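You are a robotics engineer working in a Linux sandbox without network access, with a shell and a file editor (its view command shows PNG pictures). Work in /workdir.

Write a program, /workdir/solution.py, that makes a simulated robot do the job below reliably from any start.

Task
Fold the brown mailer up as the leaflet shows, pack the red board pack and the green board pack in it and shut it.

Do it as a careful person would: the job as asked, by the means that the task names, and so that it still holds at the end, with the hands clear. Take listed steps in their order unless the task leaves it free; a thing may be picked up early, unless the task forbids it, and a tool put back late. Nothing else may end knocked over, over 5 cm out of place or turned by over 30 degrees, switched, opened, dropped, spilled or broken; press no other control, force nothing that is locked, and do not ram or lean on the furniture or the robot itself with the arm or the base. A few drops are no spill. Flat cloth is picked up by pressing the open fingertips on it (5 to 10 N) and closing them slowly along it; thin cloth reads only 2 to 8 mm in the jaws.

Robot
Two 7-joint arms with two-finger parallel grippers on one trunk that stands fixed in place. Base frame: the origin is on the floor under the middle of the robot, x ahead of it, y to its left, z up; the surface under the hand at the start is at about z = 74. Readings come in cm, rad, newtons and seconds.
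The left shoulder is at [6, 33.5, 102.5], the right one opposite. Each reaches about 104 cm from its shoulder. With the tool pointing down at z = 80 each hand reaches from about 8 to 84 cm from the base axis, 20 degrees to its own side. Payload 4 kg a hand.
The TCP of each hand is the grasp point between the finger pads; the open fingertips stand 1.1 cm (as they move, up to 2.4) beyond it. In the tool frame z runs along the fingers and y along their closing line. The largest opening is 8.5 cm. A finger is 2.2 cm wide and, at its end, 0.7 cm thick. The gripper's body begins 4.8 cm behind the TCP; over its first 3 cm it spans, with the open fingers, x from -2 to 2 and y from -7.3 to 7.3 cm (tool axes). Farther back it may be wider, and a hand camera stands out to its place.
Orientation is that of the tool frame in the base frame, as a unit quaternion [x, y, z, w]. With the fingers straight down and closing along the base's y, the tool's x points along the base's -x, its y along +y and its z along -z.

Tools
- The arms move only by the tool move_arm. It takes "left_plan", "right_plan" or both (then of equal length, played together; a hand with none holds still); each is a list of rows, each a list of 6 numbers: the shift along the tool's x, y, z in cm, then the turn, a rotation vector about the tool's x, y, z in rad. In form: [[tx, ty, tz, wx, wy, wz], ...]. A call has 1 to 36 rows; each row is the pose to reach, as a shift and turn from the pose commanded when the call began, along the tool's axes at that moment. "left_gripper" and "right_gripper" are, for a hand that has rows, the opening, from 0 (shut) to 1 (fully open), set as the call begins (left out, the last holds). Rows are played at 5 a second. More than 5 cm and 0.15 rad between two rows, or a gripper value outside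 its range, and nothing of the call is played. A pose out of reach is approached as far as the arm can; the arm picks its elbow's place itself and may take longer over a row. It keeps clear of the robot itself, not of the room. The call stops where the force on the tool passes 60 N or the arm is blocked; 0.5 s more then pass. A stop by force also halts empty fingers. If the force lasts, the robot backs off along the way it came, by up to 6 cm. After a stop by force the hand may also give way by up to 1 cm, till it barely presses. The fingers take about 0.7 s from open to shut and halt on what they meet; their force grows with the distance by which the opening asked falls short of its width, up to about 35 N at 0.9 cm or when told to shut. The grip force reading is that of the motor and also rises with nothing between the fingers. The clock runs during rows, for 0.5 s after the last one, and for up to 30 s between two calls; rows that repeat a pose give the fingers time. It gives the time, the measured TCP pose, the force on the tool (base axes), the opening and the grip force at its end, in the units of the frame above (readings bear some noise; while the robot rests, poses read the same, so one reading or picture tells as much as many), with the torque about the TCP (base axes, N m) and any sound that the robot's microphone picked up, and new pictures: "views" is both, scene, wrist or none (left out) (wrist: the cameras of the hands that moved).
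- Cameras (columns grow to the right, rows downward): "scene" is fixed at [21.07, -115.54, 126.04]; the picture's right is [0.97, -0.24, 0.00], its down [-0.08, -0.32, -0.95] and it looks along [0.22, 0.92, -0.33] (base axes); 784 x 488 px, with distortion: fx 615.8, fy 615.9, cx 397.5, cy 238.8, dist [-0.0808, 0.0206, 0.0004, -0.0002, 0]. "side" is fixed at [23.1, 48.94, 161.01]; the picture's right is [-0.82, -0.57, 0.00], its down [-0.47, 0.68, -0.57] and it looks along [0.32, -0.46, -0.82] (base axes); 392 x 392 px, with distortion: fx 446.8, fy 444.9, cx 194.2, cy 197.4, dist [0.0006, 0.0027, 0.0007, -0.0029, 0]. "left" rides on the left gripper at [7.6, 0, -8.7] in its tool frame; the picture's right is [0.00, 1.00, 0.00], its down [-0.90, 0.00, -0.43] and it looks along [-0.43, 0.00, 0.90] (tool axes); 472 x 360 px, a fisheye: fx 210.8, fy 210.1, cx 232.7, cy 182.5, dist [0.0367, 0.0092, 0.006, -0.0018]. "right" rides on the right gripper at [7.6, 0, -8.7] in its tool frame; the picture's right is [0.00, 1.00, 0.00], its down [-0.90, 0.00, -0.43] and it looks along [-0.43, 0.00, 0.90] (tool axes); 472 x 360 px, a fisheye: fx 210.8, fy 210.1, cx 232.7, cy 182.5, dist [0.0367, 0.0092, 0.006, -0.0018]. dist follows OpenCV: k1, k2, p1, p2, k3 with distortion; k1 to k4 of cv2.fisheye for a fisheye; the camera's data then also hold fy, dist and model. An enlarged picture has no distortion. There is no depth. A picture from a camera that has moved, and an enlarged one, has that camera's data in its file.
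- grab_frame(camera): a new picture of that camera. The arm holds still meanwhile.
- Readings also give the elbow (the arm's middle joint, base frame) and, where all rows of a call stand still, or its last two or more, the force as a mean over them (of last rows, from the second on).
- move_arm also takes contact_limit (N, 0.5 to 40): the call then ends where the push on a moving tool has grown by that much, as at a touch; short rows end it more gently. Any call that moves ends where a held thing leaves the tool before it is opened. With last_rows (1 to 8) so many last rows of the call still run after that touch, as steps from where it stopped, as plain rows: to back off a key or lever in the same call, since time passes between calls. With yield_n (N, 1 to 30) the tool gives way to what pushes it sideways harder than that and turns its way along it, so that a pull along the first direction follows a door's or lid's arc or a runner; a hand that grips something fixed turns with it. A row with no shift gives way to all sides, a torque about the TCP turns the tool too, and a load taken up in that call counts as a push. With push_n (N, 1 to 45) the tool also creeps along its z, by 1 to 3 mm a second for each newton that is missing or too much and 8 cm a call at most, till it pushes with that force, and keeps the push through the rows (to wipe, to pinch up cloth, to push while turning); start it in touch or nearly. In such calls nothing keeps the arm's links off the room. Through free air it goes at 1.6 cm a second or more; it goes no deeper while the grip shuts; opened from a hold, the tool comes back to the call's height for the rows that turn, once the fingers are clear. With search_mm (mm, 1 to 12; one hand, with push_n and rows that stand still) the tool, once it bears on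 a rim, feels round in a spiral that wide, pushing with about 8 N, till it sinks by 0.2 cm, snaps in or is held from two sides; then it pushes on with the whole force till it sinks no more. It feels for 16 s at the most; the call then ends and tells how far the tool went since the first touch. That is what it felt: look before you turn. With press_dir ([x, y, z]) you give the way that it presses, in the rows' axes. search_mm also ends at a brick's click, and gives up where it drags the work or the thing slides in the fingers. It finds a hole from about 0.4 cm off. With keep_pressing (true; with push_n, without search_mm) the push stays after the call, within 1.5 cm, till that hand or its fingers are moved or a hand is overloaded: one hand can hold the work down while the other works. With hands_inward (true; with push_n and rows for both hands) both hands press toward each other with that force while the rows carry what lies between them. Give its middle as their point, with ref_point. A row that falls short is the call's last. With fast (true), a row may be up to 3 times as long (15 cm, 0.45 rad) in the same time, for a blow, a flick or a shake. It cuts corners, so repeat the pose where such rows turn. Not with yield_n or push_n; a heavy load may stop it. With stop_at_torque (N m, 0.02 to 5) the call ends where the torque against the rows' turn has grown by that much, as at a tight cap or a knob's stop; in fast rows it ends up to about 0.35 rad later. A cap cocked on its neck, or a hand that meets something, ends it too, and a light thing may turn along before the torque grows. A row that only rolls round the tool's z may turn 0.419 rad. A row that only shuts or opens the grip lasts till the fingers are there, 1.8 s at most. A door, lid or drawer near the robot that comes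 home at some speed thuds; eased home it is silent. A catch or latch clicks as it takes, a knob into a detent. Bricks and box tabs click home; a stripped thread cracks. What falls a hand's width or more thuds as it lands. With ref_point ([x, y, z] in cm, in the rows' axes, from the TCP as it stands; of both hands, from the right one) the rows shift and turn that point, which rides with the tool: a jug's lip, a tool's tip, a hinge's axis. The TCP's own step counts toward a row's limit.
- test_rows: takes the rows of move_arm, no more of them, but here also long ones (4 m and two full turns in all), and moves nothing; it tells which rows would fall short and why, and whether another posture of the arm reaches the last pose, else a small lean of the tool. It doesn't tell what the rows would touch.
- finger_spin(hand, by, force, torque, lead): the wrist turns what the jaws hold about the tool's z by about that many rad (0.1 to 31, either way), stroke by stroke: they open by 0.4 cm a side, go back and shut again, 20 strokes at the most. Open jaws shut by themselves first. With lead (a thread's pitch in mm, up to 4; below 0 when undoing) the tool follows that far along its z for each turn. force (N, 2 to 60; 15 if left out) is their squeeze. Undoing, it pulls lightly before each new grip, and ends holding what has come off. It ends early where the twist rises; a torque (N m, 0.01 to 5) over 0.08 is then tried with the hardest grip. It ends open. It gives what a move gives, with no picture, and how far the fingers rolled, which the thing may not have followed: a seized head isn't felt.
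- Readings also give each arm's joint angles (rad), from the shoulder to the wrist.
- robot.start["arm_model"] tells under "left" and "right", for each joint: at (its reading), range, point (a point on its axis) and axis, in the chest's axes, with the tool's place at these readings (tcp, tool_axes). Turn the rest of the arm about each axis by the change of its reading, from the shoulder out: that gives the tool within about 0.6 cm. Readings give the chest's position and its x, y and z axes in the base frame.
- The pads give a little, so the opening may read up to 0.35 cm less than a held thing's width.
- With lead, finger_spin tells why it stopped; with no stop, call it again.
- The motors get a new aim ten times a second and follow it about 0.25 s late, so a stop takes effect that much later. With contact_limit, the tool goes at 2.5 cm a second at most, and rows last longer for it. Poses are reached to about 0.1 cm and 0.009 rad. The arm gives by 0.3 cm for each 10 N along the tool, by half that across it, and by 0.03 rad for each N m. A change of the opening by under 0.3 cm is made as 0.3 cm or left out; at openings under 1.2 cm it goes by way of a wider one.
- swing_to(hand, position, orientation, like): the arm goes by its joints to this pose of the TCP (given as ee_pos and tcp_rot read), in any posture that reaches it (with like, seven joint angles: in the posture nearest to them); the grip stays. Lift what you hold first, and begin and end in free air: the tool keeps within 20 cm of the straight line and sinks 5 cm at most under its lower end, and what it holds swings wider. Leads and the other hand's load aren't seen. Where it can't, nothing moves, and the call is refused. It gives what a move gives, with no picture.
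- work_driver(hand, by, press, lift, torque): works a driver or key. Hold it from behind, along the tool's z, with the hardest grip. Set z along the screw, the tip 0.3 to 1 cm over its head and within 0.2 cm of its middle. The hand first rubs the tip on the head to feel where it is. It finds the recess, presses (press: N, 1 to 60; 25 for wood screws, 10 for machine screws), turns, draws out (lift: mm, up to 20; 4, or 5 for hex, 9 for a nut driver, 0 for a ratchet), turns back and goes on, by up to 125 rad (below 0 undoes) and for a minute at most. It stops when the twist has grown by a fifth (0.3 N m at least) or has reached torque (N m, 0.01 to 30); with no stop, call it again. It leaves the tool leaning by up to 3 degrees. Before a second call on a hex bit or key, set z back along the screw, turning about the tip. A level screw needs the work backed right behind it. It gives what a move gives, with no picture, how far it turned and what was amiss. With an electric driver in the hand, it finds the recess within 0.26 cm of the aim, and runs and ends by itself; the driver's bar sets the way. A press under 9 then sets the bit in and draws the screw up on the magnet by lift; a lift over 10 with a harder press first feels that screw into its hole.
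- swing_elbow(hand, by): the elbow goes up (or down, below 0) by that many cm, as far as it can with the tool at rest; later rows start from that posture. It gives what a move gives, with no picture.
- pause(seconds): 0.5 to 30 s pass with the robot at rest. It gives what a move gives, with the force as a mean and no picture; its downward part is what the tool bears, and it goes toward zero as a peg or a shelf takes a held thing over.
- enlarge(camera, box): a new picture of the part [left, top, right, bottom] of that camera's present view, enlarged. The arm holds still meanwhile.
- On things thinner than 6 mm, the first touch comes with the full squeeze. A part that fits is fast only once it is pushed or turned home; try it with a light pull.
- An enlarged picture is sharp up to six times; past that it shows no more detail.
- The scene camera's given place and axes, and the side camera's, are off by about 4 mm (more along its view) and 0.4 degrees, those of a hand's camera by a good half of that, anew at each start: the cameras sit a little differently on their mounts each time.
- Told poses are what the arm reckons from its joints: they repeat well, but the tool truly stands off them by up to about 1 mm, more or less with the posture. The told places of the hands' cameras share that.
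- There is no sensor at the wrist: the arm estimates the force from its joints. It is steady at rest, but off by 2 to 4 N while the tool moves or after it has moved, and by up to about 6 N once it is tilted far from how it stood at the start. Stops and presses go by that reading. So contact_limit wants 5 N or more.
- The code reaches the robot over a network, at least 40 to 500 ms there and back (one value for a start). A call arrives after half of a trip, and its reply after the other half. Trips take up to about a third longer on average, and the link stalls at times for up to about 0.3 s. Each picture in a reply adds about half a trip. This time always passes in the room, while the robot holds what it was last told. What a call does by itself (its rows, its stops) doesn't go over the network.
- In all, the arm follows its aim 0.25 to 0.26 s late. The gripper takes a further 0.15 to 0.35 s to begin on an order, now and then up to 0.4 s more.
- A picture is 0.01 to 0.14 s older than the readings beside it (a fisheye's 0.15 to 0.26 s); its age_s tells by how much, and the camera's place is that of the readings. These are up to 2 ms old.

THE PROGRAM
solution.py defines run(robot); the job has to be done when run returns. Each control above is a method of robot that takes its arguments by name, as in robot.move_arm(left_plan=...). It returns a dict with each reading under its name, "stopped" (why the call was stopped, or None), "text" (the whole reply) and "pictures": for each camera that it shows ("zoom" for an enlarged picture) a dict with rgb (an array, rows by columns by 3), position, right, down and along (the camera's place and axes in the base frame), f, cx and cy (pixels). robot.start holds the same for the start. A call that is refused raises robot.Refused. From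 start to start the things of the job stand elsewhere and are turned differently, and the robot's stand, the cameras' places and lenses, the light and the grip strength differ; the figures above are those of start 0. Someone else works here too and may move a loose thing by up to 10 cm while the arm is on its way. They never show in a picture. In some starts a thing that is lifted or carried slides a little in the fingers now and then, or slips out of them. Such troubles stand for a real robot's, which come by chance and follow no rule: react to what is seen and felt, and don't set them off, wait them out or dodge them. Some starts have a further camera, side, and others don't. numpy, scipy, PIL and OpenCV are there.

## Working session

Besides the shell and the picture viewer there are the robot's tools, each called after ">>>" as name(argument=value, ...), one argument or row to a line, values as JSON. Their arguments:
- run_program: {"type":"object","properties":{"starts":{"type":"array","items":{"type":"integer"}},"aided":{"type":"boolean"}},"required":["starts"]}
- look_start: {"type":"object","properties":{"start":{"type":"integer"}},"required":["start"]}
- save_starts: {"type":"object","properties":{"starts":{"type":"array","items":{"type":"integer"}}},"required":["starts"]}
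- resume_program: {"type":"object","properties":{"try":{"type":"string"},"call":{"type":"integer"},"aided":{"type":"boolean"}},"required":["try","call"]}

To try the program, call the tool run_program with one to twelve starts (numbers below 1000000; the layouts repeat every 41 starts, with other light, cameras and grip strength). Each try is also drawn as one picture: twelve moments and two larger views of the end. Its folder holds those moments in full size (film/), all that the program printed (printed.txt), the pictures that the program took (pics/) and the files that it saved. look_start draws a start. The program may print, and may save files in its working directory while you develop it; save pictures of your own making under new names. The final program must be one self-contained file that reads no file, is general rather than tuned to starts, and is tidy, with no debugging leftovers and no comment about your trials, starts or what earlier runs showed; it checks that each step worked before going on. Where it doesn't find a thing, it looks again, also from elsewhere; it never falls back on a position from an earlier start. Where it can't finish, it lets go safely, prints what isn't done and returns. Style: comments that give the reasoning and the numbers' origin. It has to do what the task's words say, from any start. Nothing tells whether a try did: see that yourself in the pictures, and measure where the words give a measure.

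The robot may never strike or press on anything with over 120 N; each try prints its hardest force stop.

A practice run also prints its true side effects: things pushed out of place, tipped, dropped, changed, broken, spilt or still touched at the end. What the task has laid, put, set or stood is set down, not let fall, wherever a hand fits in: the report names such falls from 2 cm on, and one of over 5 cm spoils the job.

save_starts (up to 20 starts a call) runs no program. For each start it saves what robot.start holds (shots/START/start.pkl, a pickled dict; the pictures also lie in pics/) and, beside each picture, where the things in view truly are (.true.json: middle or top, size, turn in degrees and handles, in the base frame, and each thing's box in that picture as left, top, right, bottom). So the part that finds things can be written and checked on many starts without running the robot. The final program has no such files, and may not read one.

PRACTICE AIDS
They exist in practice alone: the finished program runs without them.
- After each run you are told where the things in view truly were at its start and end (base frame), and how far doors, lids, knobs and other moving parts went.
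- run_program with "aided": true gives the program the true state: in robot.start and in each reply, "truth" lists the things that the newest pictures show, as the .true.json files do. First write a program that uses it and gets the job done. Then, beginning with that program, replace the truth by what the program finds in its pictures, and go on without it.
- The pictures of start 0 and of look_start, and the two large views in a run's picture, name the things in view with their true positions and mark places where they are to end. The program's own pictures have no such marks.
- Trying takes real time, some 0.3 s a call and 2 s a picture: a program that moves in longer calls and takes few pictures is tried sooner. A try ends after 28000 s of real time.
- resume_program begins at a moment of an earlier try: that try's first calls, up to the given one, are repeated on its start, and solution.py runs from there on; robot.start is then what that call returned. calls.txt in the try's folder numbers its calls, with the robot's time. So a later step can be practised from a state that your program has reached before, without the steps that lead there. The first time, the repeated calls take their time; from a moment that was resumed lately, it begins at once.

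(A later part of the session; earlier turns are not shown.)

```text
truly, at the end (base frame, cm): brown mailer middle [51.0, -1.0, 74.1], turned 88.0 degrees; red board pack middle [51.5, 2.9, 75.2], turned -91.0 degrees; brown mailer inside top [50.6, -1.0, 74.2], turned 88.0 degrees; green board pack middle [51.4, -4.2, 75.2], turned -92.0 degrees; brown mailer left wall top middle [50.8, -9.6, 78.8], turned to 91.7 degrees (shut 90.0, open 0.0); brown mailer right wall top middle [51.3, 7.6, 78.8], turned to 92.0 degrees (shut 90.0, open 0.0); brown mailer left outer wall middle [50.8, -9.9, 76.5], turned to 89.4 degrees (shut 90.0, open 0.0); brown mailer left lid wing middle [51.0, -9.1, 76.9], turned to 88.6 degrees (shut 90.0, open 0.0); brown mailer left inner wall middle [50.8, -9.3, 76.5], turned to 87.5 degrees (shut 90.0, open 0.0); brown mailer left back ear middle [47.7, -9.5, 76.2], turned to 89.5 degrees (shut 90.0, open 0.0); brown mailer left front ear middle [54.0, -9.7, 76.3], turned to 89.5 degrees (shut 90.0, open 0.0); brown mailer right outer wall middle [51.3, 7.8, 76.5], turned to 89.5 degrees (shut 90.0, open 0.0); brown mailer right lid wing middle [51.4, 7.1, 76.9], turned to 87.3 degrees (shut 90.0, open 0.0); brown mailer right back ear middle [48.2, 7.7, 76.2], turned to 89.5 degrees (shut 90.0, open 0.0); brown mailer right inner wall middle [51.3, 7.4, 76.5], turned to 88.4 degrees (shut 90.0, open 0.0); brown mailer right front ear middle [54.5, 7.5, 76.3], turned to 89.5 degrees (shut 90.0, open 0.0)
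truly, parts that move: brown mailer front wall turns from 90 (shut) to 0 (open) degrees: 0 at the start, 0 to 149.7 on the way, 89.4 at the end; brown mailer right front ear turns from 90 (shut) to 0 (open) degrees: -0 at the start, -27.7 to 159 on the way, 89.5 at the end; brown mailer left front ear turns from 90 (shut) to 0 (open) degrees: -0 at the start, -27.7 to 157 on the way, 89.5 at the end; brown mailer right outer wall turns from 90 (shut) to 0 (open) degrees: -0 at the start, -0 to 90.5 on the way, 89.5 at the end; brown mailer left outer wall turns from 90 (shut) to 0 (open) degrees: -0 at the start, -0.2 to 90.5 on the way, 89.4 at the end; brown mailer right wall top turns from 90 (shut) to 0 (open) degrees: 0 at the start, 0 to 134.8 on the way, 92 at the end; brown mailer right inner wall turns from 90 (shut) to 0 (open) degrees: 0 at the start, -31.6 to 90.4 on the way, 88.4 at the end; brown mailer left wall top turns from 90 (shut) to 0 (open) degrees: 0 at the start, 0 to 132.7 on the way, 91.7 at the end
The mailer is folded, holds both packs and is shut.

start 12312: the program ran to its end; ended at 744 s after 376 calls; force stops 0; side effects: none; picture: runs/088_start12312/film.png
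truly, at the start (base frame, cm): brown mailer middle [60.6, -3.6, 74.1], turned -80.0 degrees; red board pack middle [61.6, 29.8, 75.0], turned -24.0 degrees; brown mailer inside top [61.0, -3.5, 74.2], turned -80.0 degrees; green board pack middle [69.3, -29.8, 75.0], turned 99.0 degrees; brown mailer left inner wall middle [57.9, 12.5, 74.1], turned to 0.0 degrees (shut 90.0, open 0.0); brown mailer left wall top middle [58.4, 10.0, 74.1], turned to 0.0 degrees (shut 90.0, open 0.0); brown mailer left front ear middle [51.1, 6.0, 74.1], turned to -0.0 degrees (shut 90.0, open 0.0); brown mailer left outer wall middle [58.8, 7.5, 74.1], turned to -0.0 degrees (shut 90.0, open 0.0); brown mailer left back ear middle [66.5, 8.6, 74.1], turned to 0.0 degrees (shut 90.0, open 0.0); brown mailer front wall middle [52.8, -4.9, 74.1], turned to 0.0 degrees (shut 90.0, open 0.0); brown mailer left lid wing middle [74.9, 8.7, 74.1], turned to 0.0 degrees (shut 90.0, open 0.0); brown mailer back wall middle [68.5, -2.2, 74.1], turned to -0.0 degrees (shut 90.0, open 0.0); brown mailer lid middle [76.2, -0.9, 74.1], turned to -0.0 degrees (shut 90.0, open 0.0); brown mailer right front ear middle [54.8, -15.7, 74.1], turned to -0.0 degrees (shut 90.0, open 0.0); brown mailer right outer wall middle [62.5, -14.6, 74.1], turned to -0.0 degrees (shut 90.0, open 0.0); brown mailer right back ear middle [70.2, -13.1, 74.1], turned to 0.0 degrees (shut 90.0, open 0.0)
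truly, at the end (base frame, cm): brown mailer middle [54.2, 0.9, 74.1], turned 91.0 degrees; red board pack middle [54.4, 4.4, 75.2], turned -89.0 degrees; brown mailer inside top [53.8, 0.8, 74.2], turned 91.0 degrees; green board pack middle [54.5, -2.5, 75.2], turned 91.0 degrees; brown mailer right wall top middle [54.0, 9.5, 78.8], turned to 92.8 degrees (shut 90.0, open 0.0); brown mailer left wall top middle [54.3, -7.8, 78.8], turned to 91.5 degrees (shut 90.0, open 0.0); brown mailer right outer wall middle [54.0, 9.7, 76.5], turned to 89.5 degrees (shut 90.0, open 0.0); brown mailer right back ear middle [50.9, 9.4, 76.2], turned to 89.5 degrees (shut 90.0, open 0.0); brown mailer right lid wing middle [54.2, 8.9, 76.9], turned to 87.3 degrees (shut 90.0, open 0.0); brown mailer right inner wall middle [54.0, 9.2, 76.5], turned to 87.5 degrees (shut 90.0, open 0.0); brown mailer right front ear middle [57.2, 9.5, 76.3], turned to 89.5 degrees (shut 90.0, open 0.0); brown mailer left back ear middle [51.2, -7.8, 76.2], turned to 89.5 degrees (shut 90.0, open 0.0); brown mailer left outer wall middle [54.3, -8.0, 76.5], turned to 89.5 degrees (shut 90.0, open 0.0); brown mailer left lid wing middle [54.5, -7.2, 76.9], turned to 87.3 degrees (shut 90.0, open 0.0); brown mailer left inner wall middle [54.3, -7.5, 76.5], turned to 88.9 degrees (shut 90.0, open 0.0); brown mailer left front ear middle [57.5, -7.7, 76.3], turned to 89.5 degrees (shut 90.0, open 0.0)
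truly, parts that move: brown mailer left inner wall turns from 90 (shut) to 0 (open) degrees: 0 at the start, -27.7 to 106.2 on the way, 88.9 at the end; brown mailer left wall top turns from 90 (shut) to 0 (open) degrees: 0 at the start, 0 to 134.8 on the way, 91.5 at the end; brown mailer left front ear turns from 90 (shut) to 0 (open) degrees: -0 at the start, -27.7 to 155.2 on the way, 89.5 at the end; brown mailer left outer wall turns from 90 (shut) to 0 (open) degrees: -0 at the start, -0.2 to 90.5 on the way, 89.5 at the end; brown mailer left back ear turns from 90 (shut) to 0 (open) degrees: 0 at the start, -23.6 to 152.6 on the way, 89.5 at the end; brown mailer front wall turns from 90 (shut) to 0 (open) degrees: 0 at the start, 0 to 149 on the way, 89.5 at the end; brown mailer left lid wing turns from 90 (shut) to 0 (open) degrees: 0 at the start, -1.3 to 151 on the way, 87.3 at the end; brown mailer back wall turns from 90 (shut) to 0 (open) degrees: -0 at the start, -0.2 to 150.6 on the way, 90.7 at the end
The mailer is folded, holds both packs and is shut.

start 12314: the program ran to its end; ended at 725 s after 363 calls; force stops 0; side effects: none; picture: runs/088_start12314/film.png
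truly, at the start (base frame, cm): brown mailer middle [68.2, 10.6, 74.1], turned 47.0 degrees; red board pack middle [76.2, 30.7, 75.0], turned 69.0 degrees; brown mailer inside top [67.9, 10.9, 74.2], turned 47.0 degrees; green board pack middle [61.7, -17.2, 75.0], turned 125.0 degrees; brown mailer tuck flap middle [51.2, 26.6, 74.1], turned to -0.0 degrees (shut 90.0, open 0.0); brown mailer lid middle [56.7, 21.5, 74.1], turned to -0.0 degrees (shut 90.0, open 0.0); brown mailer left lid wing middle [49.9, 14.6, 74.1], turned to 0.0 degrees (shut 90.0, open 0.0); brown mailer left inner wall middle [57.1, -1.2, 74.1], turned to 0.0 degrees (shut 90.0, open 0.0); brown mailer left wall top middle [58.8, 0.6, 74.1], turned to 0.0 degrees (shut 90.0, open 0.0); brown mailer right lid wing middle [63.2, 28.7, 74.1], turned to 0.0 degrees (shut 90.0, open 0.0); brown mailer left outer wall middle [60.6, 2.5, 74.1], turned to -0.0 degrees (shut 90.0, open 0.0); brown mailer left back ear middle [55.0, 8.0, 74.1], turned to 0.0 degrees (shut 90.0, open 0.0); brown mailer back wall middle [62.4, 16.1, 74.1], turned to -0.0 degrees (shut 90.0, open 0.0); brown mailer left front ear middle [66.4, -2.7, 74.1], turned to -0.0 degrees (shut 90.0, open 0.0); brown mailer right back ear middle [70.1, 24.0, 74.1], turned to 0.0 degrees (shut 90.0, open 0.0); brown mailer right outer wall middle [75.9, 18.8, 74.1], turned to -0.0 degrees (shut 90.0, open 0.0)
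truly, at the end (base frame, cm): brown mailer middle [50.7, 0.9, 74.1], turned 92.0 degrees; red board pack middle [50.9, 4.6, 75.2], turned 91.0 degrees; brown mailer inside top [50.3, 0.9, 74.2], turned 92.0 degrees; green board pack middle [51.2, -2.5, 75.2], turned 92.0 degrees; brown mailer right wall top middle [50.4, 9.6, 78.8], turned to 91.3 degrees (shut 90.0, open 0.0); brown mailer left wall top middle [50.9, -7.7, 78.8], turned to 90.1 degrees (shut 90.0, open 0.0); brown mailer right outer wall middle [50.4, 9.8, 76.5], turned to 89.5 degrees (shut 90.0, open 0.0); brown mailer right lid wing middle [50.6, 9.0, 76.9], turned to 87.3 degrees (shut 90.0, open 0.0); brown mailer right inner wall middle [50.4, 9.3, 76.5], turned to 89.0 degrees (shut 90.0, open 0.0); brown mailer right front ear middle [53.6, 9.6, 76.3], turned to 89.5 degrees (shut 90.0, open 0.0); brown mailer right back ear middle [47.3, 9.5, 76.2], turned to 89.5 degrees (shut 90.0, open 0.0); brown mailer left outer wall middle [50.9, -7.9, 76.5], turned to 89.4 degrees (shut 90.0, open 0.0); brown mailer left lid wing middle [51.1, -7.1, 76.9], turned to 88.0 degrees (shut 90.0, open 0.0); brown mailer left inner wall middle [50.9, -7.4, 76.5], turned to 89.6 degrees (shut 90.0, open 0.0); brown mailer left back ear middle [47.8, -7.8, 76.2], turned to 89.5 degrees (shut 90.0, open 0.0); brown mailer left front ear middle [54.1, -7.6, 76.3], turned to 89.5 degrees (shut 90.0, open 0.0)
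truly, parts that move: brown mailer tuck flap turns from 90 (shut) to 0 (open) degrees: -0 at the start, -6.9 to 106.8 on the way, 88.2 at the end; brown mailer lid turns from 90 (shut) to 0 (open) degrees: -0 at the start, -14.7 to 91.2 on the way, 91.2 at the end; brown mailer left lid wing turns from 90 (shut) to 0 (open) degrees: 0 at the start, 0 to 149.6 on the way, 88 at the end; brown mailer left inner wall turns from 90 (shut) to 0 (open) degrees: 0 at the start, -27.8 to 104.8 on the way, 89.6 at the end; brown mailer left wall top turns from 90 (shut) to 0 (open) degrees: 0 at the start, 0 to 131.1 on the way, 90.1 at the end; brown mailer right lid wing turns from 90 (shut) to 0 (open) degrees: 0 at the start, 0 to 150.9 on the way, 87.3 at the end; brown mailer left outer wall turns from 90 (shut) to 0 (open) degrees: -0 at the start, -0 to 90.5 on the way, 89.4 at the end; brown mailer left back ear turns from 90 (shut) to 0 (open) degrees: 0 at the start, -25.6 to 153.2 on the way, 89.5 at the end
The mailer is folded, holds both packs and is shut.

start 12321: the program ran to its end; ended at 766 s after 381 calls; force stops 0; side effects: none; picture: runs/088_start12321/film.png
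truly, at the start (base frame, cm): brown mailer middle [58.0, -7.2, 74.1], turned -104.0 degrees; red board pack middle [59.2, 25.4, 75.0], turned -91.0 degrees; brown mailer inside top [58.4, -7.3, 74.2], turned -104.0 degrees; green board pack middle [59.9, -23.5, 75.2], turned 68.0 degrees; brown mailer left front ear middle [53.0, 5.4, 74.1], turned to -0.0 degrees (shut 90.0, open 0.0); brown mailer left inner wall middle [61.9, 8.7, 74.1], turned to -0.0 degrees (shut 90.0, open 0.0); brown mailer left wall top middle [61.3, 6.2, 74.1], turned to -0.0 degrees (shut 90.0, open 0.0); brown mailer left outer wall middle [60.6, 3.7, 74.1], turned to -0.0 degrees (shut 90.0, open 0.0); brown mailer right inner wall middle [54.1, -23.0, 74.1], turned to 0.0 degrees (shut 90.0, open 0.0); brown mailer right wall top middle [54.7, -20.5, 74.1], turned to 0.0 degrees (shut 90.0, open 0.0); brown mailer right front ear middle [47.8, -16.0, 74.1], turned to -0.0 degrees (shut 90.0, open 0.0); brown mailer right outer wall middle [55.3, -18.0, 74.1], turned to -0.0 degrees (shut 90.0, open 0.0); brown mailer right back ear middle [62.9, -19.7, 74.1], turned to -0.0 degrees (shut 90.0, open 0.0); brown mailer front wall middle [50.3, -5.3, 74.1], turned to -0.0 degrees (shut 90.0, open 0.0); brown mailer left back ear middle [68.2, 1.7, 74.1], turned to 0.0 degrees (shut 90.0, open 0.0); brown mailer right lid wing middle [71.3, -20.4, 74.1], turned to 0.0 degrees (shut 90.0, open 0.0)
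truly, at the end (base frame, cm): brown mailer middle [54.4, -0.5, 74.1], turned 90.0 degrees; red board pack middle [54.9, 3.1, 75.2], turned -90.0 degrees; brown mailer inside top [54.0, -0.5, 74.2], turned 90.0 degrees; green board pack middle [54.8, -3.7, 75.2], turned 90.0 degrees; brown mailer left wall top middle [54.3, -9.2, 78.8], turned to 90.8 degrees (shut 90.0, open 0.0); brown mailer right wall top middle [54.4, 8.1, 78.8], turned to 90.8 degrees (shut 90.0, open 0.0); brown mailer left back ear middle [51.2, -9.1, 76.2], turned to 89.5 degrees (shut 90.0, open 0.0); brown mailer left outer wall middle [54.3, -9.4, 76.5], turned to 89.4 degrees (shut 90.0, open 0.0); brown mailer left lid wing middle [54.5, -8.6, 76.9], turned to 87.8 degrees (shut 90.0, open 0.0); brown mailer left inner wall middle [54.3, -8.9, 76.5], turned to 89.1 degrees (shut 90.0, open 0.0); brown mailer right back ear middle [51.3, 8.1, 76.2], turned to 89.5 degrees (shut 90.0, open 0.0); brown mailer right outer wall middle [54.4, 8.3, 76.5], turned to 89.5 degrees (shut 90.0, open 0.0); brown mailer left front ear middle [57.5, -9.2, 76.3], turned to 89.5 degrees (shut 90.0, open 0.0); brown mailer right lid wing middle [54.6, 7.5, 76.9], turned to 87.3 degrees (shut 90.0, open 0.0); brown mailer right inner wall middle [54.4, 7.8, 76.5], turned to 89.5 degrees (shut 90.0, open 0.0); brown mailer right front ear middle [57.6, 8.0, 76.3], turned to 89.5 degrees (shut 90.0, open 0.0)
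truly, parts that move: brown mailer left front ear turns from 90 (shut) to 0 (open) degrees: -0 at the start, -27.7 to 156.9 on the way, 89.5 at the end; brown mailer left inner wall turns from 90 (shut) to 0 (open) degrees: -0 at the start, -31.1 to 103.5 on the way, 89.1 at the end; brown mailer left wall top turns from 90 (shut) to 0 (open) degrees: -0 at the start, -0 to 134.2 on the way, 90.8 at the end; brown mailer left outer wall turns from 90 (shut) to 0 (open) degrees: -0 at the start, -0.1 to 90.5 on the way, 89.4 at the end; brown mailer right inner wall turns from 90 (shut) to 0 (open) degrees: 0 at the start, -25.9 to 104.1 on the way, 89.5 at the end; brown mailer right wall top turns from 90 (shut) to 0 (open) degrees: 0 at the start, 0 to 131.6 on the way, 90.8 at the end; brown mailer right front ear turns from 90 (shut) to 0 (open) degrees: -0 at the start, -27.7 to 155 on the way, 89.5 at the end; brown mailer right outer wall turns from 90 (shut) to 0 (open) degrees: -0 at the start, -0.1 to 90.5 on the way, 89.5 at the end
The mailer is folded, holds both packs and is shut.

start 12322: the program ran to its end; ended at 772 s after 332 calls; force stops 0; side effects: none; picture: runs/088_start12322/film.png
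truly, at the start (base frame, cm): brown mailer middle [61.8, -0.7, 74.1], turned 62.0 degrees; red board pack middle [52.4, 40.3, 75.0], turned -139.0 degrees; brown mailer inside top [61.4, -0.5, 74.2], turned 62.0 degrees; green board pack middle [69.0, -17.8, 75.0], turned 144.0 degrees; brown mailer left inner wall middle [54.1, -15.1, 74.1], turned to 0.0 degrees (shut 90.0, open 0.0); brown mailer left wall top middle [55.3, -12.8, 74.1], turned to 0.0 degrees (shut 90.0, open 0.0); brown mailer left outer wall middle [56.5, -10.5, 74.1], turned to -0.0 degrees (shut 90.0, open 0.0); brown mailer left back ear middle [49.7, -6.7, 74.1], turned to 0.0 degrees (shut 90.0, open 0.0); brown mailer left front ear middle [63.5, -14.0, 74.1], turned to -0.0 degrees (shut 90.0, open 0.0); brown mailer right lid wing middle [52.1, 15.5, 74.1], turned to 0.0 degrees (shut 90.0, open 0.0); brown mailer left lid wing middle [43.0, -1.7, 74.1], turned to 0.0 degrees (shut 90.0, open 0.0); brown mailer back wall middle [54.7, 3.1, 74.1], turned to -0.0 degrees (shut 90.0, open 0.0); brown mailer right back ear middle [60.0, 12.7, 74.1], turned to 0.0 degrees (shut 90.0, open 0.0); brown mailer front wall middle [68.7, -4.4, 74.1], turned to 0.0 degrees (shut 90.0, open 0.0); brown mailer tuck flap middle [41.2, 10.3, 74.1], turned to -0.0 degrees (shut 90.0, open 0.0); brown mailer lid middle [47.8, 6.8, 74.1], turned to -0.0 degrees (shut 90.0, open 0.0)
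truly, at the end (base frame, cm): brown mailer middle [50.7, 0.8, 74.1], turned 92.0 degrees; red board pack middle [50.9, 4.4, 75.2], turned -88.0 degrees; brown mailer inside top [50.3, 0.8, 74.2], turned 92.0 degrees; green board pack middle [51.1, -2.5, 75.2], turned 92.0 degrees; brown mailer right wall top middle [50.4, 9.4, 78.8], turned to 90.8 degrees (shut 90.0, open 0.0); brown mailer left wall top middle [51.0, -7.8, 78.8], turned to 90.1 degrees (shut 90.0, open 0.0); brown mailer right outer wall middle [50.4, 9.6, 76.5], turned to 89.5 degrees (shut 90.0, open 0.0); brown mailer right lid wing middle [50.6, 8.9, 76.9], turned to 87.6 degrees (shut 90.0, open 0.0); brown mailer right inner wall middle [50.4, 9.2, 76.5], turned to 89.5 degrees (shut 90.0, open 0.0); brown mailer right front ear middle [53.6, 9.5, 76.3], turned to 89.5 degrees (shut 90.0, open 0.0); brown mailer right back ear middle [47.3, 9.3, 76.2], turned to 89.5 degrees (shut 90.0, open 0.0); brown mailer left outer wall middle [51.0, -8.1, 76.5], turned to 89.4 degrees (shut 90.0, open 0.0); brown mailer left lid wing middle [51.2, -7.3, 76.9], turned to 87.9 degrees (shut 90.0, open 0.0); brown mailer left back ear middle [47.9, -7.9, 76.2], turned to 89.5 degrees (shut 90.0, open 0.0); brown mailer left inner wall middle [51.0, -7.6, 76.5], turned to 89.7 degrees (shut 90.0, open 0.0); brown mailer left front ear middle [54.2, -7.7, 76.3], turned to 89.5 degrees (shut 90.0, open 0.0)
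truly, parts that move: brown mailer left inner wall turns from 90 (shut) to 0 (open) degrees: 0 at the start, -28.4 to 106.2 on the way, 89.7 at the end; brown mailer left wall top turns from 90 (shut) to 0 (open) degrees: 0 at the start, 0 to 132.8 on the way, 90.1 at the end; brown mailer left outer wall turns from 90 (shut) to 0 (open) degrees: -0 at the start, -0 to 90.5 on the way, 89.4 at the end; brown mailer left back ear turns from 90 (shut) to 0 (open) degrees: 0 at the start, -22.4 to 153.9 on the way, 89.5 at the end; brown mailer left front ear turns from 90 (shut) to 0 (open) degrees: -0 at the start, -26.3 to 156.2 on the way, 89.5 at the end; brown mailer right lid wing turns from 90 (shut) to 0 (open) degrees: 0 at the start, 0 to 154.2 on the way, 87.6 at the end; brown mailer left lid wing turns from 90 (shut) to 0 (open) degrees: 0 at the start, -0.6 to 151.4 on the way, 87.9 at the end; brown mailer back wall turns from 90 (shut) to 0 (open) degrees: -0 at the start, -0.1 to 150.1 on the way, 90.1 at the end
The mailer is folded, holds both packs and is shut.

start 12330: the program ran to its end; ended at 721 s after 342 calls; force stops 0; side effects: none; picture: runs/088_start12330/film.png
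truly, at the start (base frame, cm): brown mailer middle [55.6, 7.6, 74.1], turned -56.0 degrees; red board pack middle [61.2, 33.9, 75.0], turned 62.0 degrees; brown mailer inside top [56.0, 7.8, 74.2], turned -56.0 degrees; green board pack middle [65.1, -19.1, 75.0], turned -125.0 degrees; brown mailer left inner wall middle [46.5, 21.1, 74.1], turned to 0.0 degrees (shut 90.0, open 0.0); brown mailer left wall top middle [47.9, 19.0, 74.1], turned to 0.0 degrees (shut 90.0, open 0.0); brown mailer left outer wall middle [49.4, 16.9, 74.1], turned to -0.0 degrees (shut 90.0, open 0.0); brown mailer left back ear middle [56.0, 21.1, 74.1], turned to 0.0 degrees (shut 90.0, open 0.0); brown mailer right front ear middle [55.3, -5.9, 74.1], turned to -0.0 degrees (shut 90.0, open 0.0); brown mailer left front ear middle [43.0, 12.4, 74.1], turned to -0.0 degrees (shut 90.0, open 0.0); brown mailer left lid wing middle [63.5, 24.6, 74.1], turned to 0.0 degrees (shut 90.0, open 0.0); brown mailer right inner wall middle [64.8, -6.0, 74.1], turned to 0.0 degrees (shut 90.0, open 0.0); brown mailer back wall middle [62.2, 12.0, 74.1], turned to -0.0 degrees (shut 90.0, open 0.0); brown mailer right wall top middle [63.3, -3.9, 74.1], turned to 0.0 degrees (shut 90.0, open 0.0); brown mailer right outer wall middle [61.9, -1.7, 74.1], turned to -0.0 degrees (shut 90.0, open 0.0); brown mailer front wall middle [49.1, 3.2, 74.1], turned to 0.0 degrees (shut 90.0, open 0.0)
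truly, at the end (base frame, cm): brown mailer middle [50.6, 1.1, 74.1], turned 91.0 degrees; red board pack middle [50.9, 4.7, 75.2], turned 92.0 degrees; green board pack middle [51.0, -2.1, 75.2], turned -89.0 degrees; brown mailer right wall top middle [50.5, 9.8, 78.8], turned to 91.2 degrees (shut 90.0, open 0.0); brown mailer left wall top middle [50.7, -7.5, 78.8], turned to 92.3 degrees (shut 90.0, open 0.0); brown mailer right outer wall middle [50.5, 10.0, 76.5], turned to 89.5 degrees (shut 90.0, open 0.0); brown mailer right lid wing middle [50.6, 9.2, 76.9], turned to 87.9 degrees (shut 90.0, open 0.0); brown mailer right inner wall middle [50.5, 9.5, 76.5], turned to 89.2 degrees (shut 90.0, open 0.0); brown mailer right back ear middle [47.3, 9.7, 76.2], turned to 89.5 degrees (shut 90.0, open 0.0); brown mailer right front ear middle [53.7, 9.8, 76.3], turned to 89.5 degrees (shut 90.0, open 0.0); brown mailer left outer wall middle [50.7, -7.7, 76.5], turned to 89.4 degrees (shut 90.0, open 0.0); brown mailer left lid wing middle [50.8, -6.9, 76.9], turned to 88.2 degrees (shut 90.0, open 0.0); brown mailer left inner wall middle [50.7, -7.2, 76.5], turned to 87.3 degrees (shut 90.0, open 0.0); brown mailer left back ear middle [47.6, -7.5, 76.2], turned to 89.5 degrees (shut 90.0, open 0.0); brown mailer left front ear middle [53.9, -7.4, 76.3], turned to 89.5 degrees (shut 90.0, open 0.0); brown mailer lid middle [50.6, 1.1, 78.6], turned to 91.2 degrees (shut 90.0, open 0.0)
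truly, parts that move: brown mailer left inner wall turns from 90 (shut) to 0 (open) degrees: 0 at the start, -29.8 to 89 on the way, 87.3 at the end; brown mailer left wall top turns from 90 (shut) to 0 (open) degrees: 0 at the start, 0 to 133.1 on the way, 92.3 at the end; brown mailer left outer wall turns from 90 (shut) to 0 (open) degrees: -0 at the start, -0.2 to 90.5 on the way, 89.4 at the end; brown mailer left back ear turns from 90 (shut) to 0 (open) degrees: 0 at the start, -18.8 to 153.3 on the way, 89.5 at the end; brown mailer right front ear turns from 90 (shut) to 0 (open) degrees: -0 at the start, -21.9 to 154.9 on the way, 89.5 at the end; brown mailer left front ear turns from 90 (shut) to 0 (open) degrees: -0 at the start, -21.9 to 154.2 on the way, 89.5 at the end; brown mailer left lid wing turns from 90 (shut) to 0 (open) degrees: 0 at the start, 0 to 154.9 on the way, 88.2 at the end; brown mailer right inner wall turns from 90 (shut) to 0 (open) degrees: 0 at the start, -27.4 to 103.6 on the way, 89.2 at the end
The mailer is folded, holds both packs and is shut.

start 12337: the program ran to its end; ended at 775 s after 344 calls; force stops 0; side effects: none; picture: runs/088_start12337/film.png
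truly, at the start (base frame, cm): brown mailer middle [62.4, 0.7, 74.1], turned -164.0 degrees; red board pack middle [72.3, 29.8, 75.0], turned 118.0 degrees; brown mailer inside top [62.5, 0.3, 74.2], turned -164.0 degrees; green board pack middle [65.5, -29.8, 75.0], turned -161.0 degrees; brown mailer right lid wing middle [57.4, -17.4, 74.1], turned to 0.0 degrees (shut 90.0, open 0.0); brown mailer right back ear middle [53.9, -9.8, 74.1], turned to 0.0 degrees (shut 90.0, open 0.0); brown mailer right inner wall middle [46.7, -3.8, 74.1], turned to 0.0 degrees (shut 90.0, open 0.0); brown mailer right wall top middle [49.1, -3.1, 74.1], turned to 0.0 degrees (shut 90.0, open 0.0); brown mailer lid middle [66.7, -14.5, 74.1], turned to -0.0 degrees (shut 90.0, open 0.0); brown mailer right outer wall middle [51.6, -2.4, 74.1], turned to -0.0 degrees (shut 90.0, open 0.0); brown mailer tuck flap middle [68.7, -21.8, 74.1], turned to -0.0 degrees (shut 90.0, open 0.0); brown mailer back wall middle [64.6, -7.0, 74.1], turned to -0.0 degrees (shut 90.0, open 0.0); brown mailer right front ear middle [49.7, 5.2, 74.1], turned to -0.0 degrees (shut 90.0, open 0.0); brown mailer left lid wing middle [76.1, -12.1, 74.1], turned to 0.0 degrees (shut 90.0, open 0.0); brown mailer left back ear middle [75.1, -3.8, 74.1], turned to 0.0 degrees (shut 90.0, open 0.0); brown mailer front wall middle [60.2, 8.3, 74.1], turned to 0.0 degrees (shut 90.0, open 0.0)
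truly, at the end (base frame, cm): brown mailer middle [51.0, -1.1, 74.1], turned 88.0 degrees; red board pack middle [51.4, 2.5, 75.2], turned -92.0 degrees; brown mailer inside top [50.6, -1.1, 74.2], turned 88.0 degrees; green board pack middle [51.3, -4.5, 75.2], turned -92.0 degrees; brown mailer left wall top middle [50.7, -9.7, 78.8], turned to 91.3 degrees (shut 90.0, open 0.0); brown mailer right wall top middle [51.3, 7.5, 78.8], turned to 90.3 degrees (shut 90.0, open 0.0); brown mailer left outer wall middle [50.7, -10.0, 76.5], turned to 89.4 degrees (shut 90.0, open 0.0); brown mailer left lid wing middle [50.8, -9.2, 76.9], turned to 88.4 degrees (shut 90.0, open 0.0); brown mailer left inner wall middle [50.7, -9.4, 76.5], turned to 88.0 degrees (shut 90.0, open 0.0); brown mailer left back ear middle [47.5, -9.6, 76.2], turned to 89.5 degrees (shut 90.0, open 0.0); brown mailer left front ear middle [53.9, -9.8, 76.3], turned to 89.5 degrees (shut 90.0, open 0.0); brown mailer right outer wall middle [51.3, 7.7, 76.5], turned to 89.5 degrees (shut 90.0, open 0.0); brown mailer right lid wing middle [51.4, 7.0, 76.9], turned to 87.3 degrees (shut 90.0, open 0.0); brown mailer right back ear middle [48.1, 7.6, 76.2], turned to 89.5 degrees (shut 90.0, open 0.0); brown mailer right inner wall middle [51.2, 7.3, 76.5], turned to 90.0 degrees (shut 90.0, open 0.0); brown mailer right front ear middle [54.5, 7.4, 76.3], turned to 89.5 degrees (shut 90.0, open 0.0)
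truly, parts that move: brown mailer right lid wing turns from 90 (shut) to 0 (open) degrees: 0 at the start, 0 to 152.7 on the way, 87.3 at the end; brown mailer right back ear turns from 90 (shut) to 0 (open) degrees: 0 at the start, -17.2 to 152.8 on the way, 89.5 at the end; brown mailer right inner wall turns from 90 (shut) to 0 (open) degrees: 0 at the start, -31.6 to 105.3 on the way, 90 at the end; brown mailer right wall top turns from 90 (shut) to 0 (open) degrees: 0 at the start, 0 to 135.5 on the way, 90.3 at the end; brown mailer lid turns from 90 (shut) to 0 (open) degrees: -0 at the start, -15.8 to 91.2 on the way, 91.2 at the end; brown mailer right outer wall turns from 90 (shut) to 0 (open) degrees: -0 at the start, -0 to 90.5 on the way, 89.5 at the end; brown mailer tuck flap turns from 90 (shut) to 0 (open) degrees: -0 at the start, -5.3 to 106.2 on the way, 88.3 at the end; brown mailer back wall turns from 90 (shut) to 0 (open) degrees: -0 at the start, -0.3 to 148.1 on the way, 90.3 at the end
The mailer is folded, holds both packs and is shut.
```

```bash
cd /workdir && cat both steps; ./steps 088; ./both 088; ls pics/both*88* ; for d in runs/088_*; do echo -n "$d clicks/thuds: "; grep -o -i -h "click[a-z]*" $d/calls.txt | wc -l | tr '\n' ' '; grep -o -i -h "thud" $d/calls.txt | wc -l; done
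```

```text
#!/usr/bin/env python3
# both RUN : before the lid and at the end, for each try
import sys,glob
from PIL import Image,ImageDraw
ds=sorted(glob.glob('/workdir/runs/%03d_*'%int(sys.argv[1]))); W=Image.new('RGB',(6*250,215*((len(ds)+2)//3)))
for i,d in enumerate(ds):
    for k,f in enumerate(sorted(glob.glob(d+'/pics/*_left.png'))[-2:]):
        p=Image.open(f).convert('RGB').crop((145,85,335,250)).resize((250,215),Image.LANCZOS)
        ImageDraw.Draw(p).text((4,4),d.split('start')[-1],fill='yellow'); W.paste(p,((i%3*2+k)*250,i//3*215))
W.save('/workdir/pics/both%s.png'%sys.argv[1])
#!/bin/bash
# steps RUN : calls per step from the front wall on (11 steps if none was repeated)
for d in /workdir/runs/$(printf %03d $1)_*; do echo "${d##*start}: $(/workdir/seq $d | awk 'NR>1{if($3~/P/)on=1; printf "%s%d ", (on&&!was?"| ":""), length($3); was=on; n+=on} END{print "=",n}')"; done
/workdir/runs/000_*: = 
pics/both088.png
runs/088_start12301 clicks/thuds: 0 0
runs/088_start12303 clicks/thuds: 0 0
runs/088_start12304 clicks/thuds: 0 0
runs/088_start12306 clicks/thuds: 0 0
runs/088_start12307 clicks/thuds: 0 0
runs/088_start12308 clicks/thuds: 0 0
runs/088_start12312 clicks/thuds: 0 0
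runs/088_start12314 clicks/thuds: 0 0
runs/088_start12321 clicks/thuds: 0 0
runs/088_start12322 clicks/thuds: 0 0
runs/088_start12330 clicks/thuds: 0 0
runs/088_start12337 clicks/thuds: 0 0./steps: line 3: printf: 088: invalid octal number
Traceback (most recent call last):
  File "/workdir/seq", line 5, in <module>
    L=[l.split() for l in open(d+'/calls.txt')]
                          ~~~~^^^^^^^^^^^^^^^^
FileNotFoundError: [Errno 2] No such file or directory: '/workdir/runs/000_*/calls.txt'
```

```bash
cd /workdir && ./steps 88; for d in runs/088_*; do echo "${d##*start}: $(cat $d/printed.txt | tr '\n' ' ')"; done; head -5 runs/088_start12303/calls.txt; grep -n -i "click" solution.py
```

```text
12301: 8 3 4 11 16 3 31 | 18 19 22 28 34 41 24 33 17 17 17 17 = 12
12303: 8 3 4 17 3 30 | 18 19 28 22 40 34 24 32 17 17 17 = 11
12304: 8 3 4 17 34 | 18 19 28 22 41 34 24 32 17 17 17 = 11
12306: 8 3 4 35 23 | 18 19 22 28 34 41 25 33 17 17 17 = 11
12307: 8 3 4 17 3 10 16 3 35 23 | 18 19 22 28 34 40 24 32 17 17 17 = 11
12308: 8 3 4 17 3 34 23 | 19 19 22 28 34 41 24 32 18 17 17 = 11
12312: 8 3 4 17 3 32 24 16 | 18 19 28 22 41 34 24 32 17 17 17 = 11
12314: 8 3 4 17 3 10 16 3 29 | 18 19 28 22 40 34 25 32 17 17 18 = 11
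12321: 8 3 4 17 3 16 3 32 26 | 18 19 22 28 34 41 24 32 17 17 17 = 11
12322: 8 3 4 17 31 | 19 19 28 22 40 34 24 32 17 17 17 = 11
12330: 8 3 4 17 3 35 | 18 19 28 22 42 36 24 32 17 17 17 = 11
12337: 8 3 4 35 23 | 18 19 22 28 35 40 24 32 19 17 17 = 11
12301: The mailer is folded, holds both packs and is shut. 
12303: The mailer is folded, holds both packs and is shut. 
12304: The mailer is folded, holds both packs and is shut. 
12306: The mailer is folded, holds both packs and is shut. 
12307: The mailer is folded, holds both packs and is shut. 
12308: The mailer is folded, holds both packs and is shut. 
12312: The mailer is folded, holds both packs and is shut. 
12314: The mailer is folded, holds both packs and is shut. 
12321: The mailer is folded, holds both packs and is shut. 
12322: The mailer is folded, holds both packs and is shut. 
12330: The mailer is folded, holds both packs and is shut. 
12337: The mailer is folded, holds both packs and is shut. 
1 0.9 s move_arm
2 10.7 s swing_to
3 12.0 s move_arm
4 18.9 s swing_to
5 21.9 s move_arm
203:        self.clicks = 0
294:            self.clicks += self.last['text'].count('click')
1245:        # The finished wall is 0.65 cm thick. Squeezed and pressed down, its two tabs click into the base.
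1688:        heard to click. If the last push has brought no click either, the work goes on without it."""
1691:                    and (self.arms.clicks >= tabs or self.tries[what] == TRIES))
1730:            if self.arms.clicks < 4:
1731:                print('Not done: not all four tabs of the side walls were heard to click home.')
```

View /workdir/pics/both088.png

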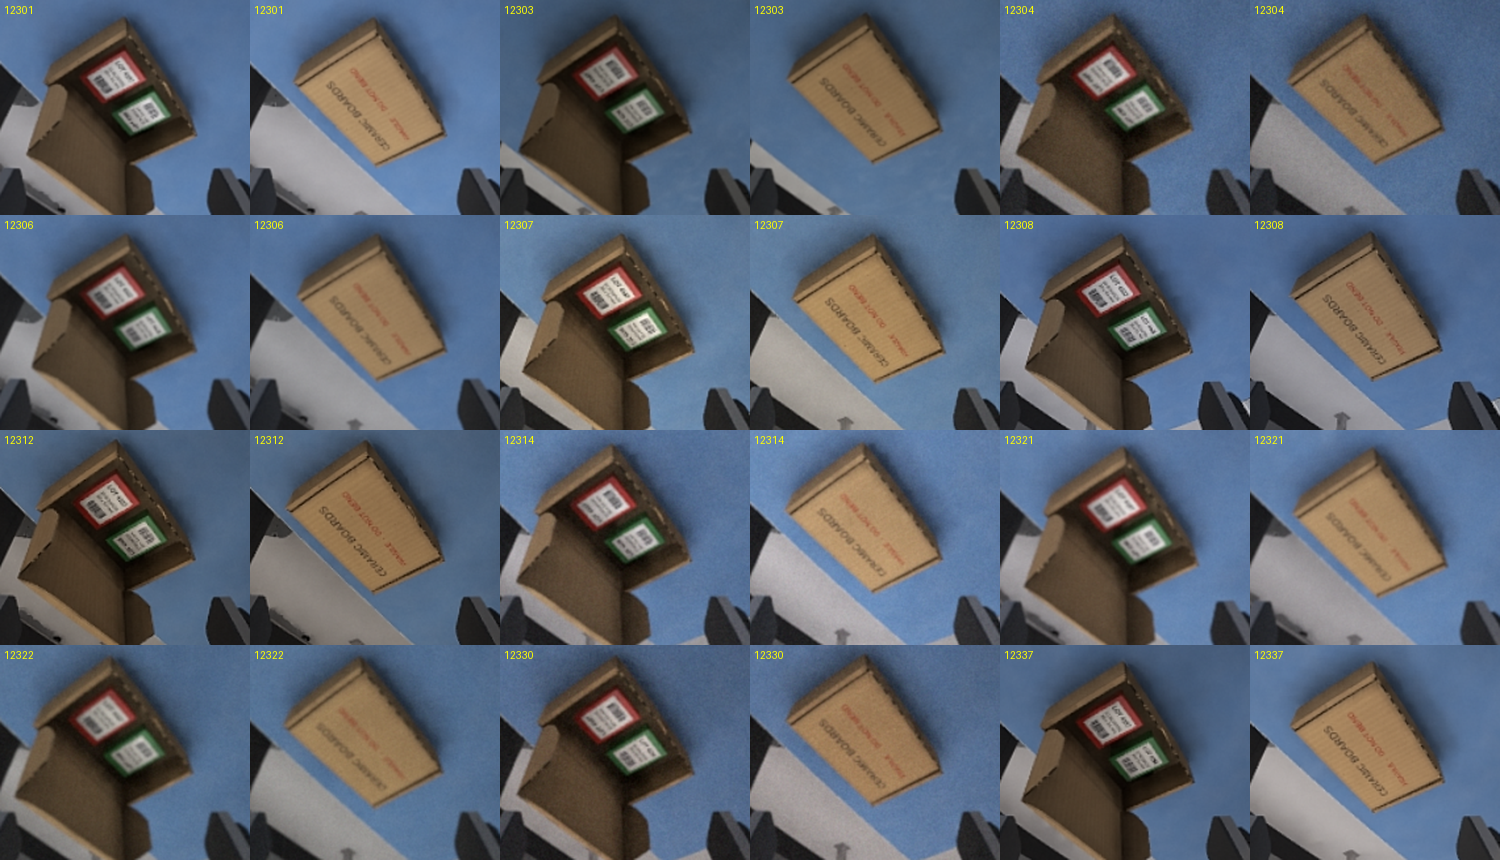

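```bash
cd /workdir && ./seq runs/088_start12301 | tail -7; ls runs/088_start12301/pics | tail -24; python - <<'E'
import glob
from PIL import Image, ImageDraw
fs=sorted(glob.glob('runs/088_start12301/pics/*.png'))[-16:]
W=Image.new('RGB',(4*378,4*288))
for i,f in enumerate(fs):
    p=Image.open(f).convert('RGB').resize((378,288)); ImageDraw.Draw(p).text((4,4),f.split('/')[-1],fill='yellow'); W.paste(p,(i%4*378,i//4*288))
W.save('pics/t12301.png')
E
```

```text
  198 435.3 ...G...............P..................GG.
  239 523.0 .G...................GG.
  263 574.1 .G............................GG.
  296 650.9 .G.G..........GG.
  313 681.9 .G.G..........GG.
  330 710.1 .G.G..........GG.
  347 742.5 ...G..........GG.
358_right.json
358_right.png
361_right.json
361_right.png
363_right.json
363_right.png
375_left.json
375_left.png
376_right.json
376_right.png
379_right.json
379_right.png
381_right.json
381_right.png
393_left.json
393_left.png
394_right.json
394_right.png
399_right.json
399_right.png
411_left.json
411_left.png
412_right.json
412_right.png
```

View /workdir/pics/t12301.png

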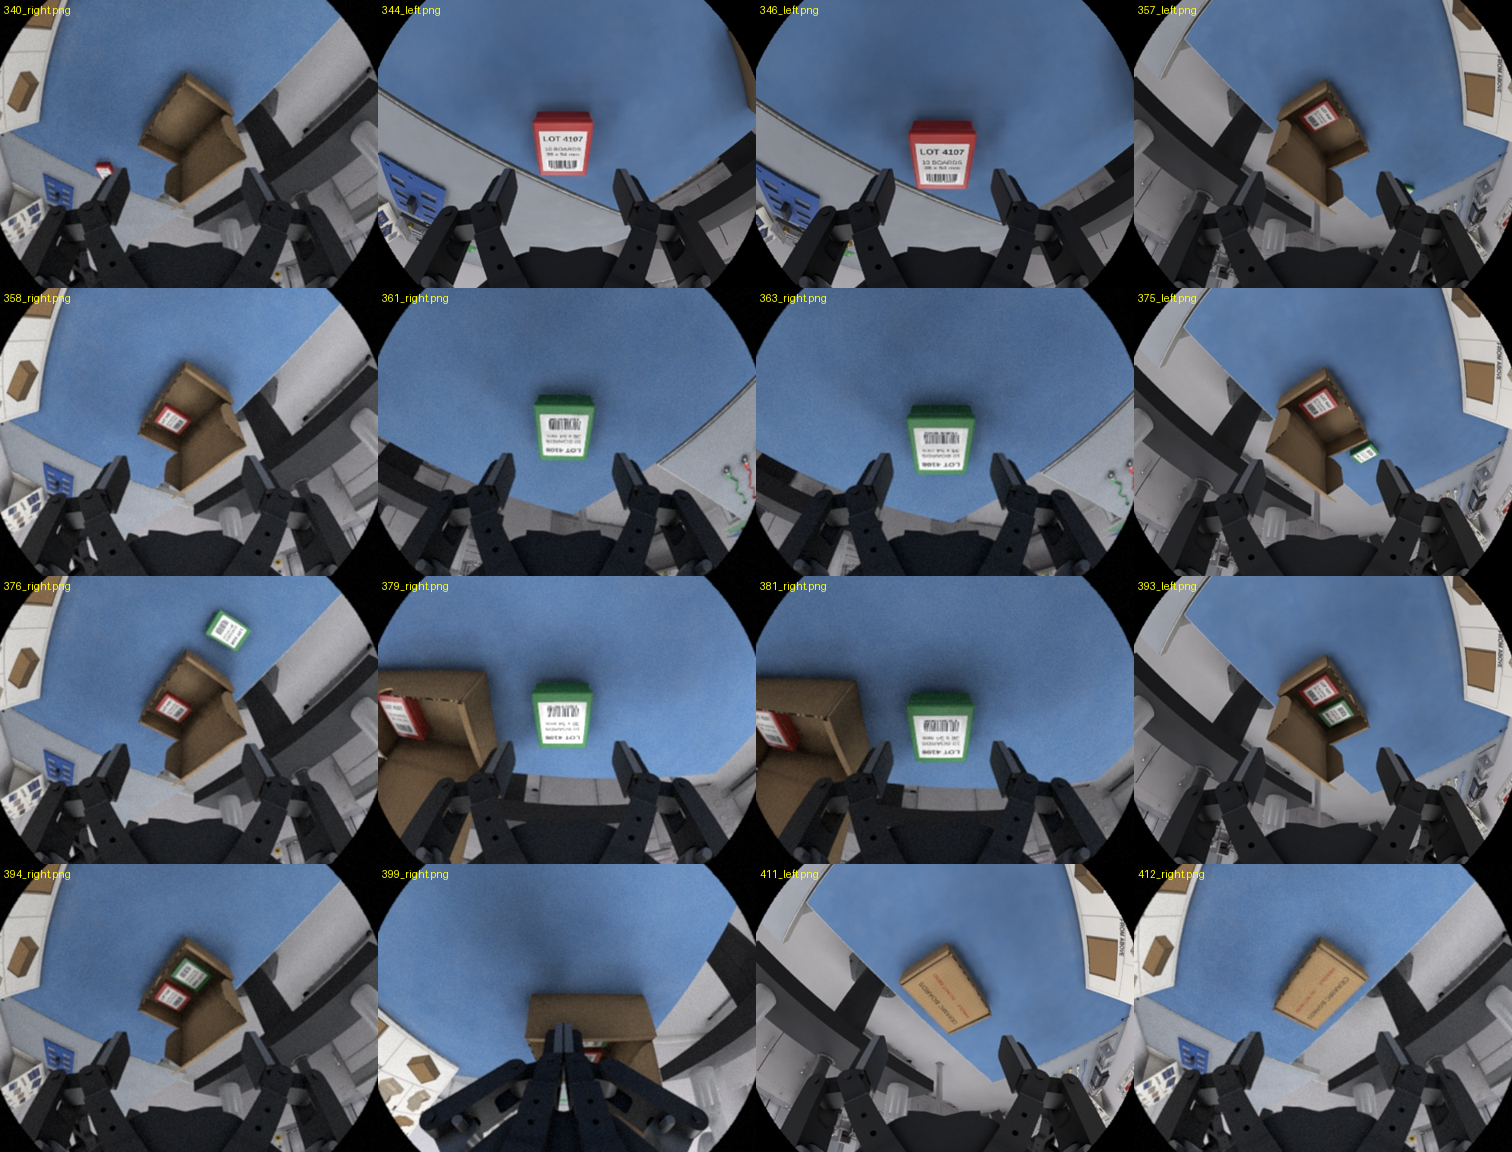

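```bash
cd /workdir && grep -n "def " solution.py | sed -n '/pack/p'; awk 'NR>=296 && NR<=347' runs/088_start12301/calls.txt | tr '\n' ';'; ls runs/088_start12301/film
```

```text
385:def pack_shape(roll=0, height=0, size=PACK):
642:def match_pack(views, colour, within, roll, height):
743:    def find_pack(self, views, colour, unless_within=0.0):
830:    def packed(self, colour):
1392:def pack_pose(pack, grasp, lift=0):
1525:    def pack(self, colour):
296 650.9 s move_arm;297 651.1 s grab_frame;298 652.9 s move_arm;299 653.1 s grab_frame;300 655.4 s move_arm;301 657.3 s move_arm;302 658.4 s move_arm;303 662.4 s move_arm;304 665.5 s move_arm;305 667.2 s move_arm;306 668.3 s move_arm;307 669.9 s move_arm;308 672.0 s move_arm;309 674.7 s move_arm;310 674.9 s grab_frame;311 675.2 s grab_frame;312 678.4 s move_arm;313 681.9 s move_arm;314 682.1 s grab_frame;315 683.9 s move_arm;316 684.1 s grab_frame;317 686.3 s move_arm;318 688.4 s move_arm;319 689.5 s move_arm;320 692.5 s move_arm;321 693.8 s move_arm;322 695.5 s move_arm;323 697.1 s move_arm;324 698.6 s move_arm;325 700.3 s move_arm;326 703.0 s move_arm;327 703.2 s grab_frame;328 703.6 s grab_frame;329 707.2 s move_arm;330 710.1 s move_arm;331 710.3 s grab_frame;332 712.5 s move_arm;333 712.7 s grab_frame;334 715.4 s move_arm;335 717.5 s move_arm;336 718.6 s move_arm;337 721.4 s move_arm;338 724.5 s move_arm;339 726.2 s move_arm;340 727.3 s move_arm;341 728.8 s move_arm;342 731.5 s move_arm;343 735.0 s move_arm;344 735.2 s grab_frame;345 735.5 s grab_frame;346 738.6 s move_arm;347 742.5 s move_arm;00_0s.png
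01_32s.png
02_70s.png
03_95s.png
04_135s.png
05_174s.png
06_255s.png
07_322s.png
08_450s.png
09_554s.png
10_725s.png
11_774s.png
```

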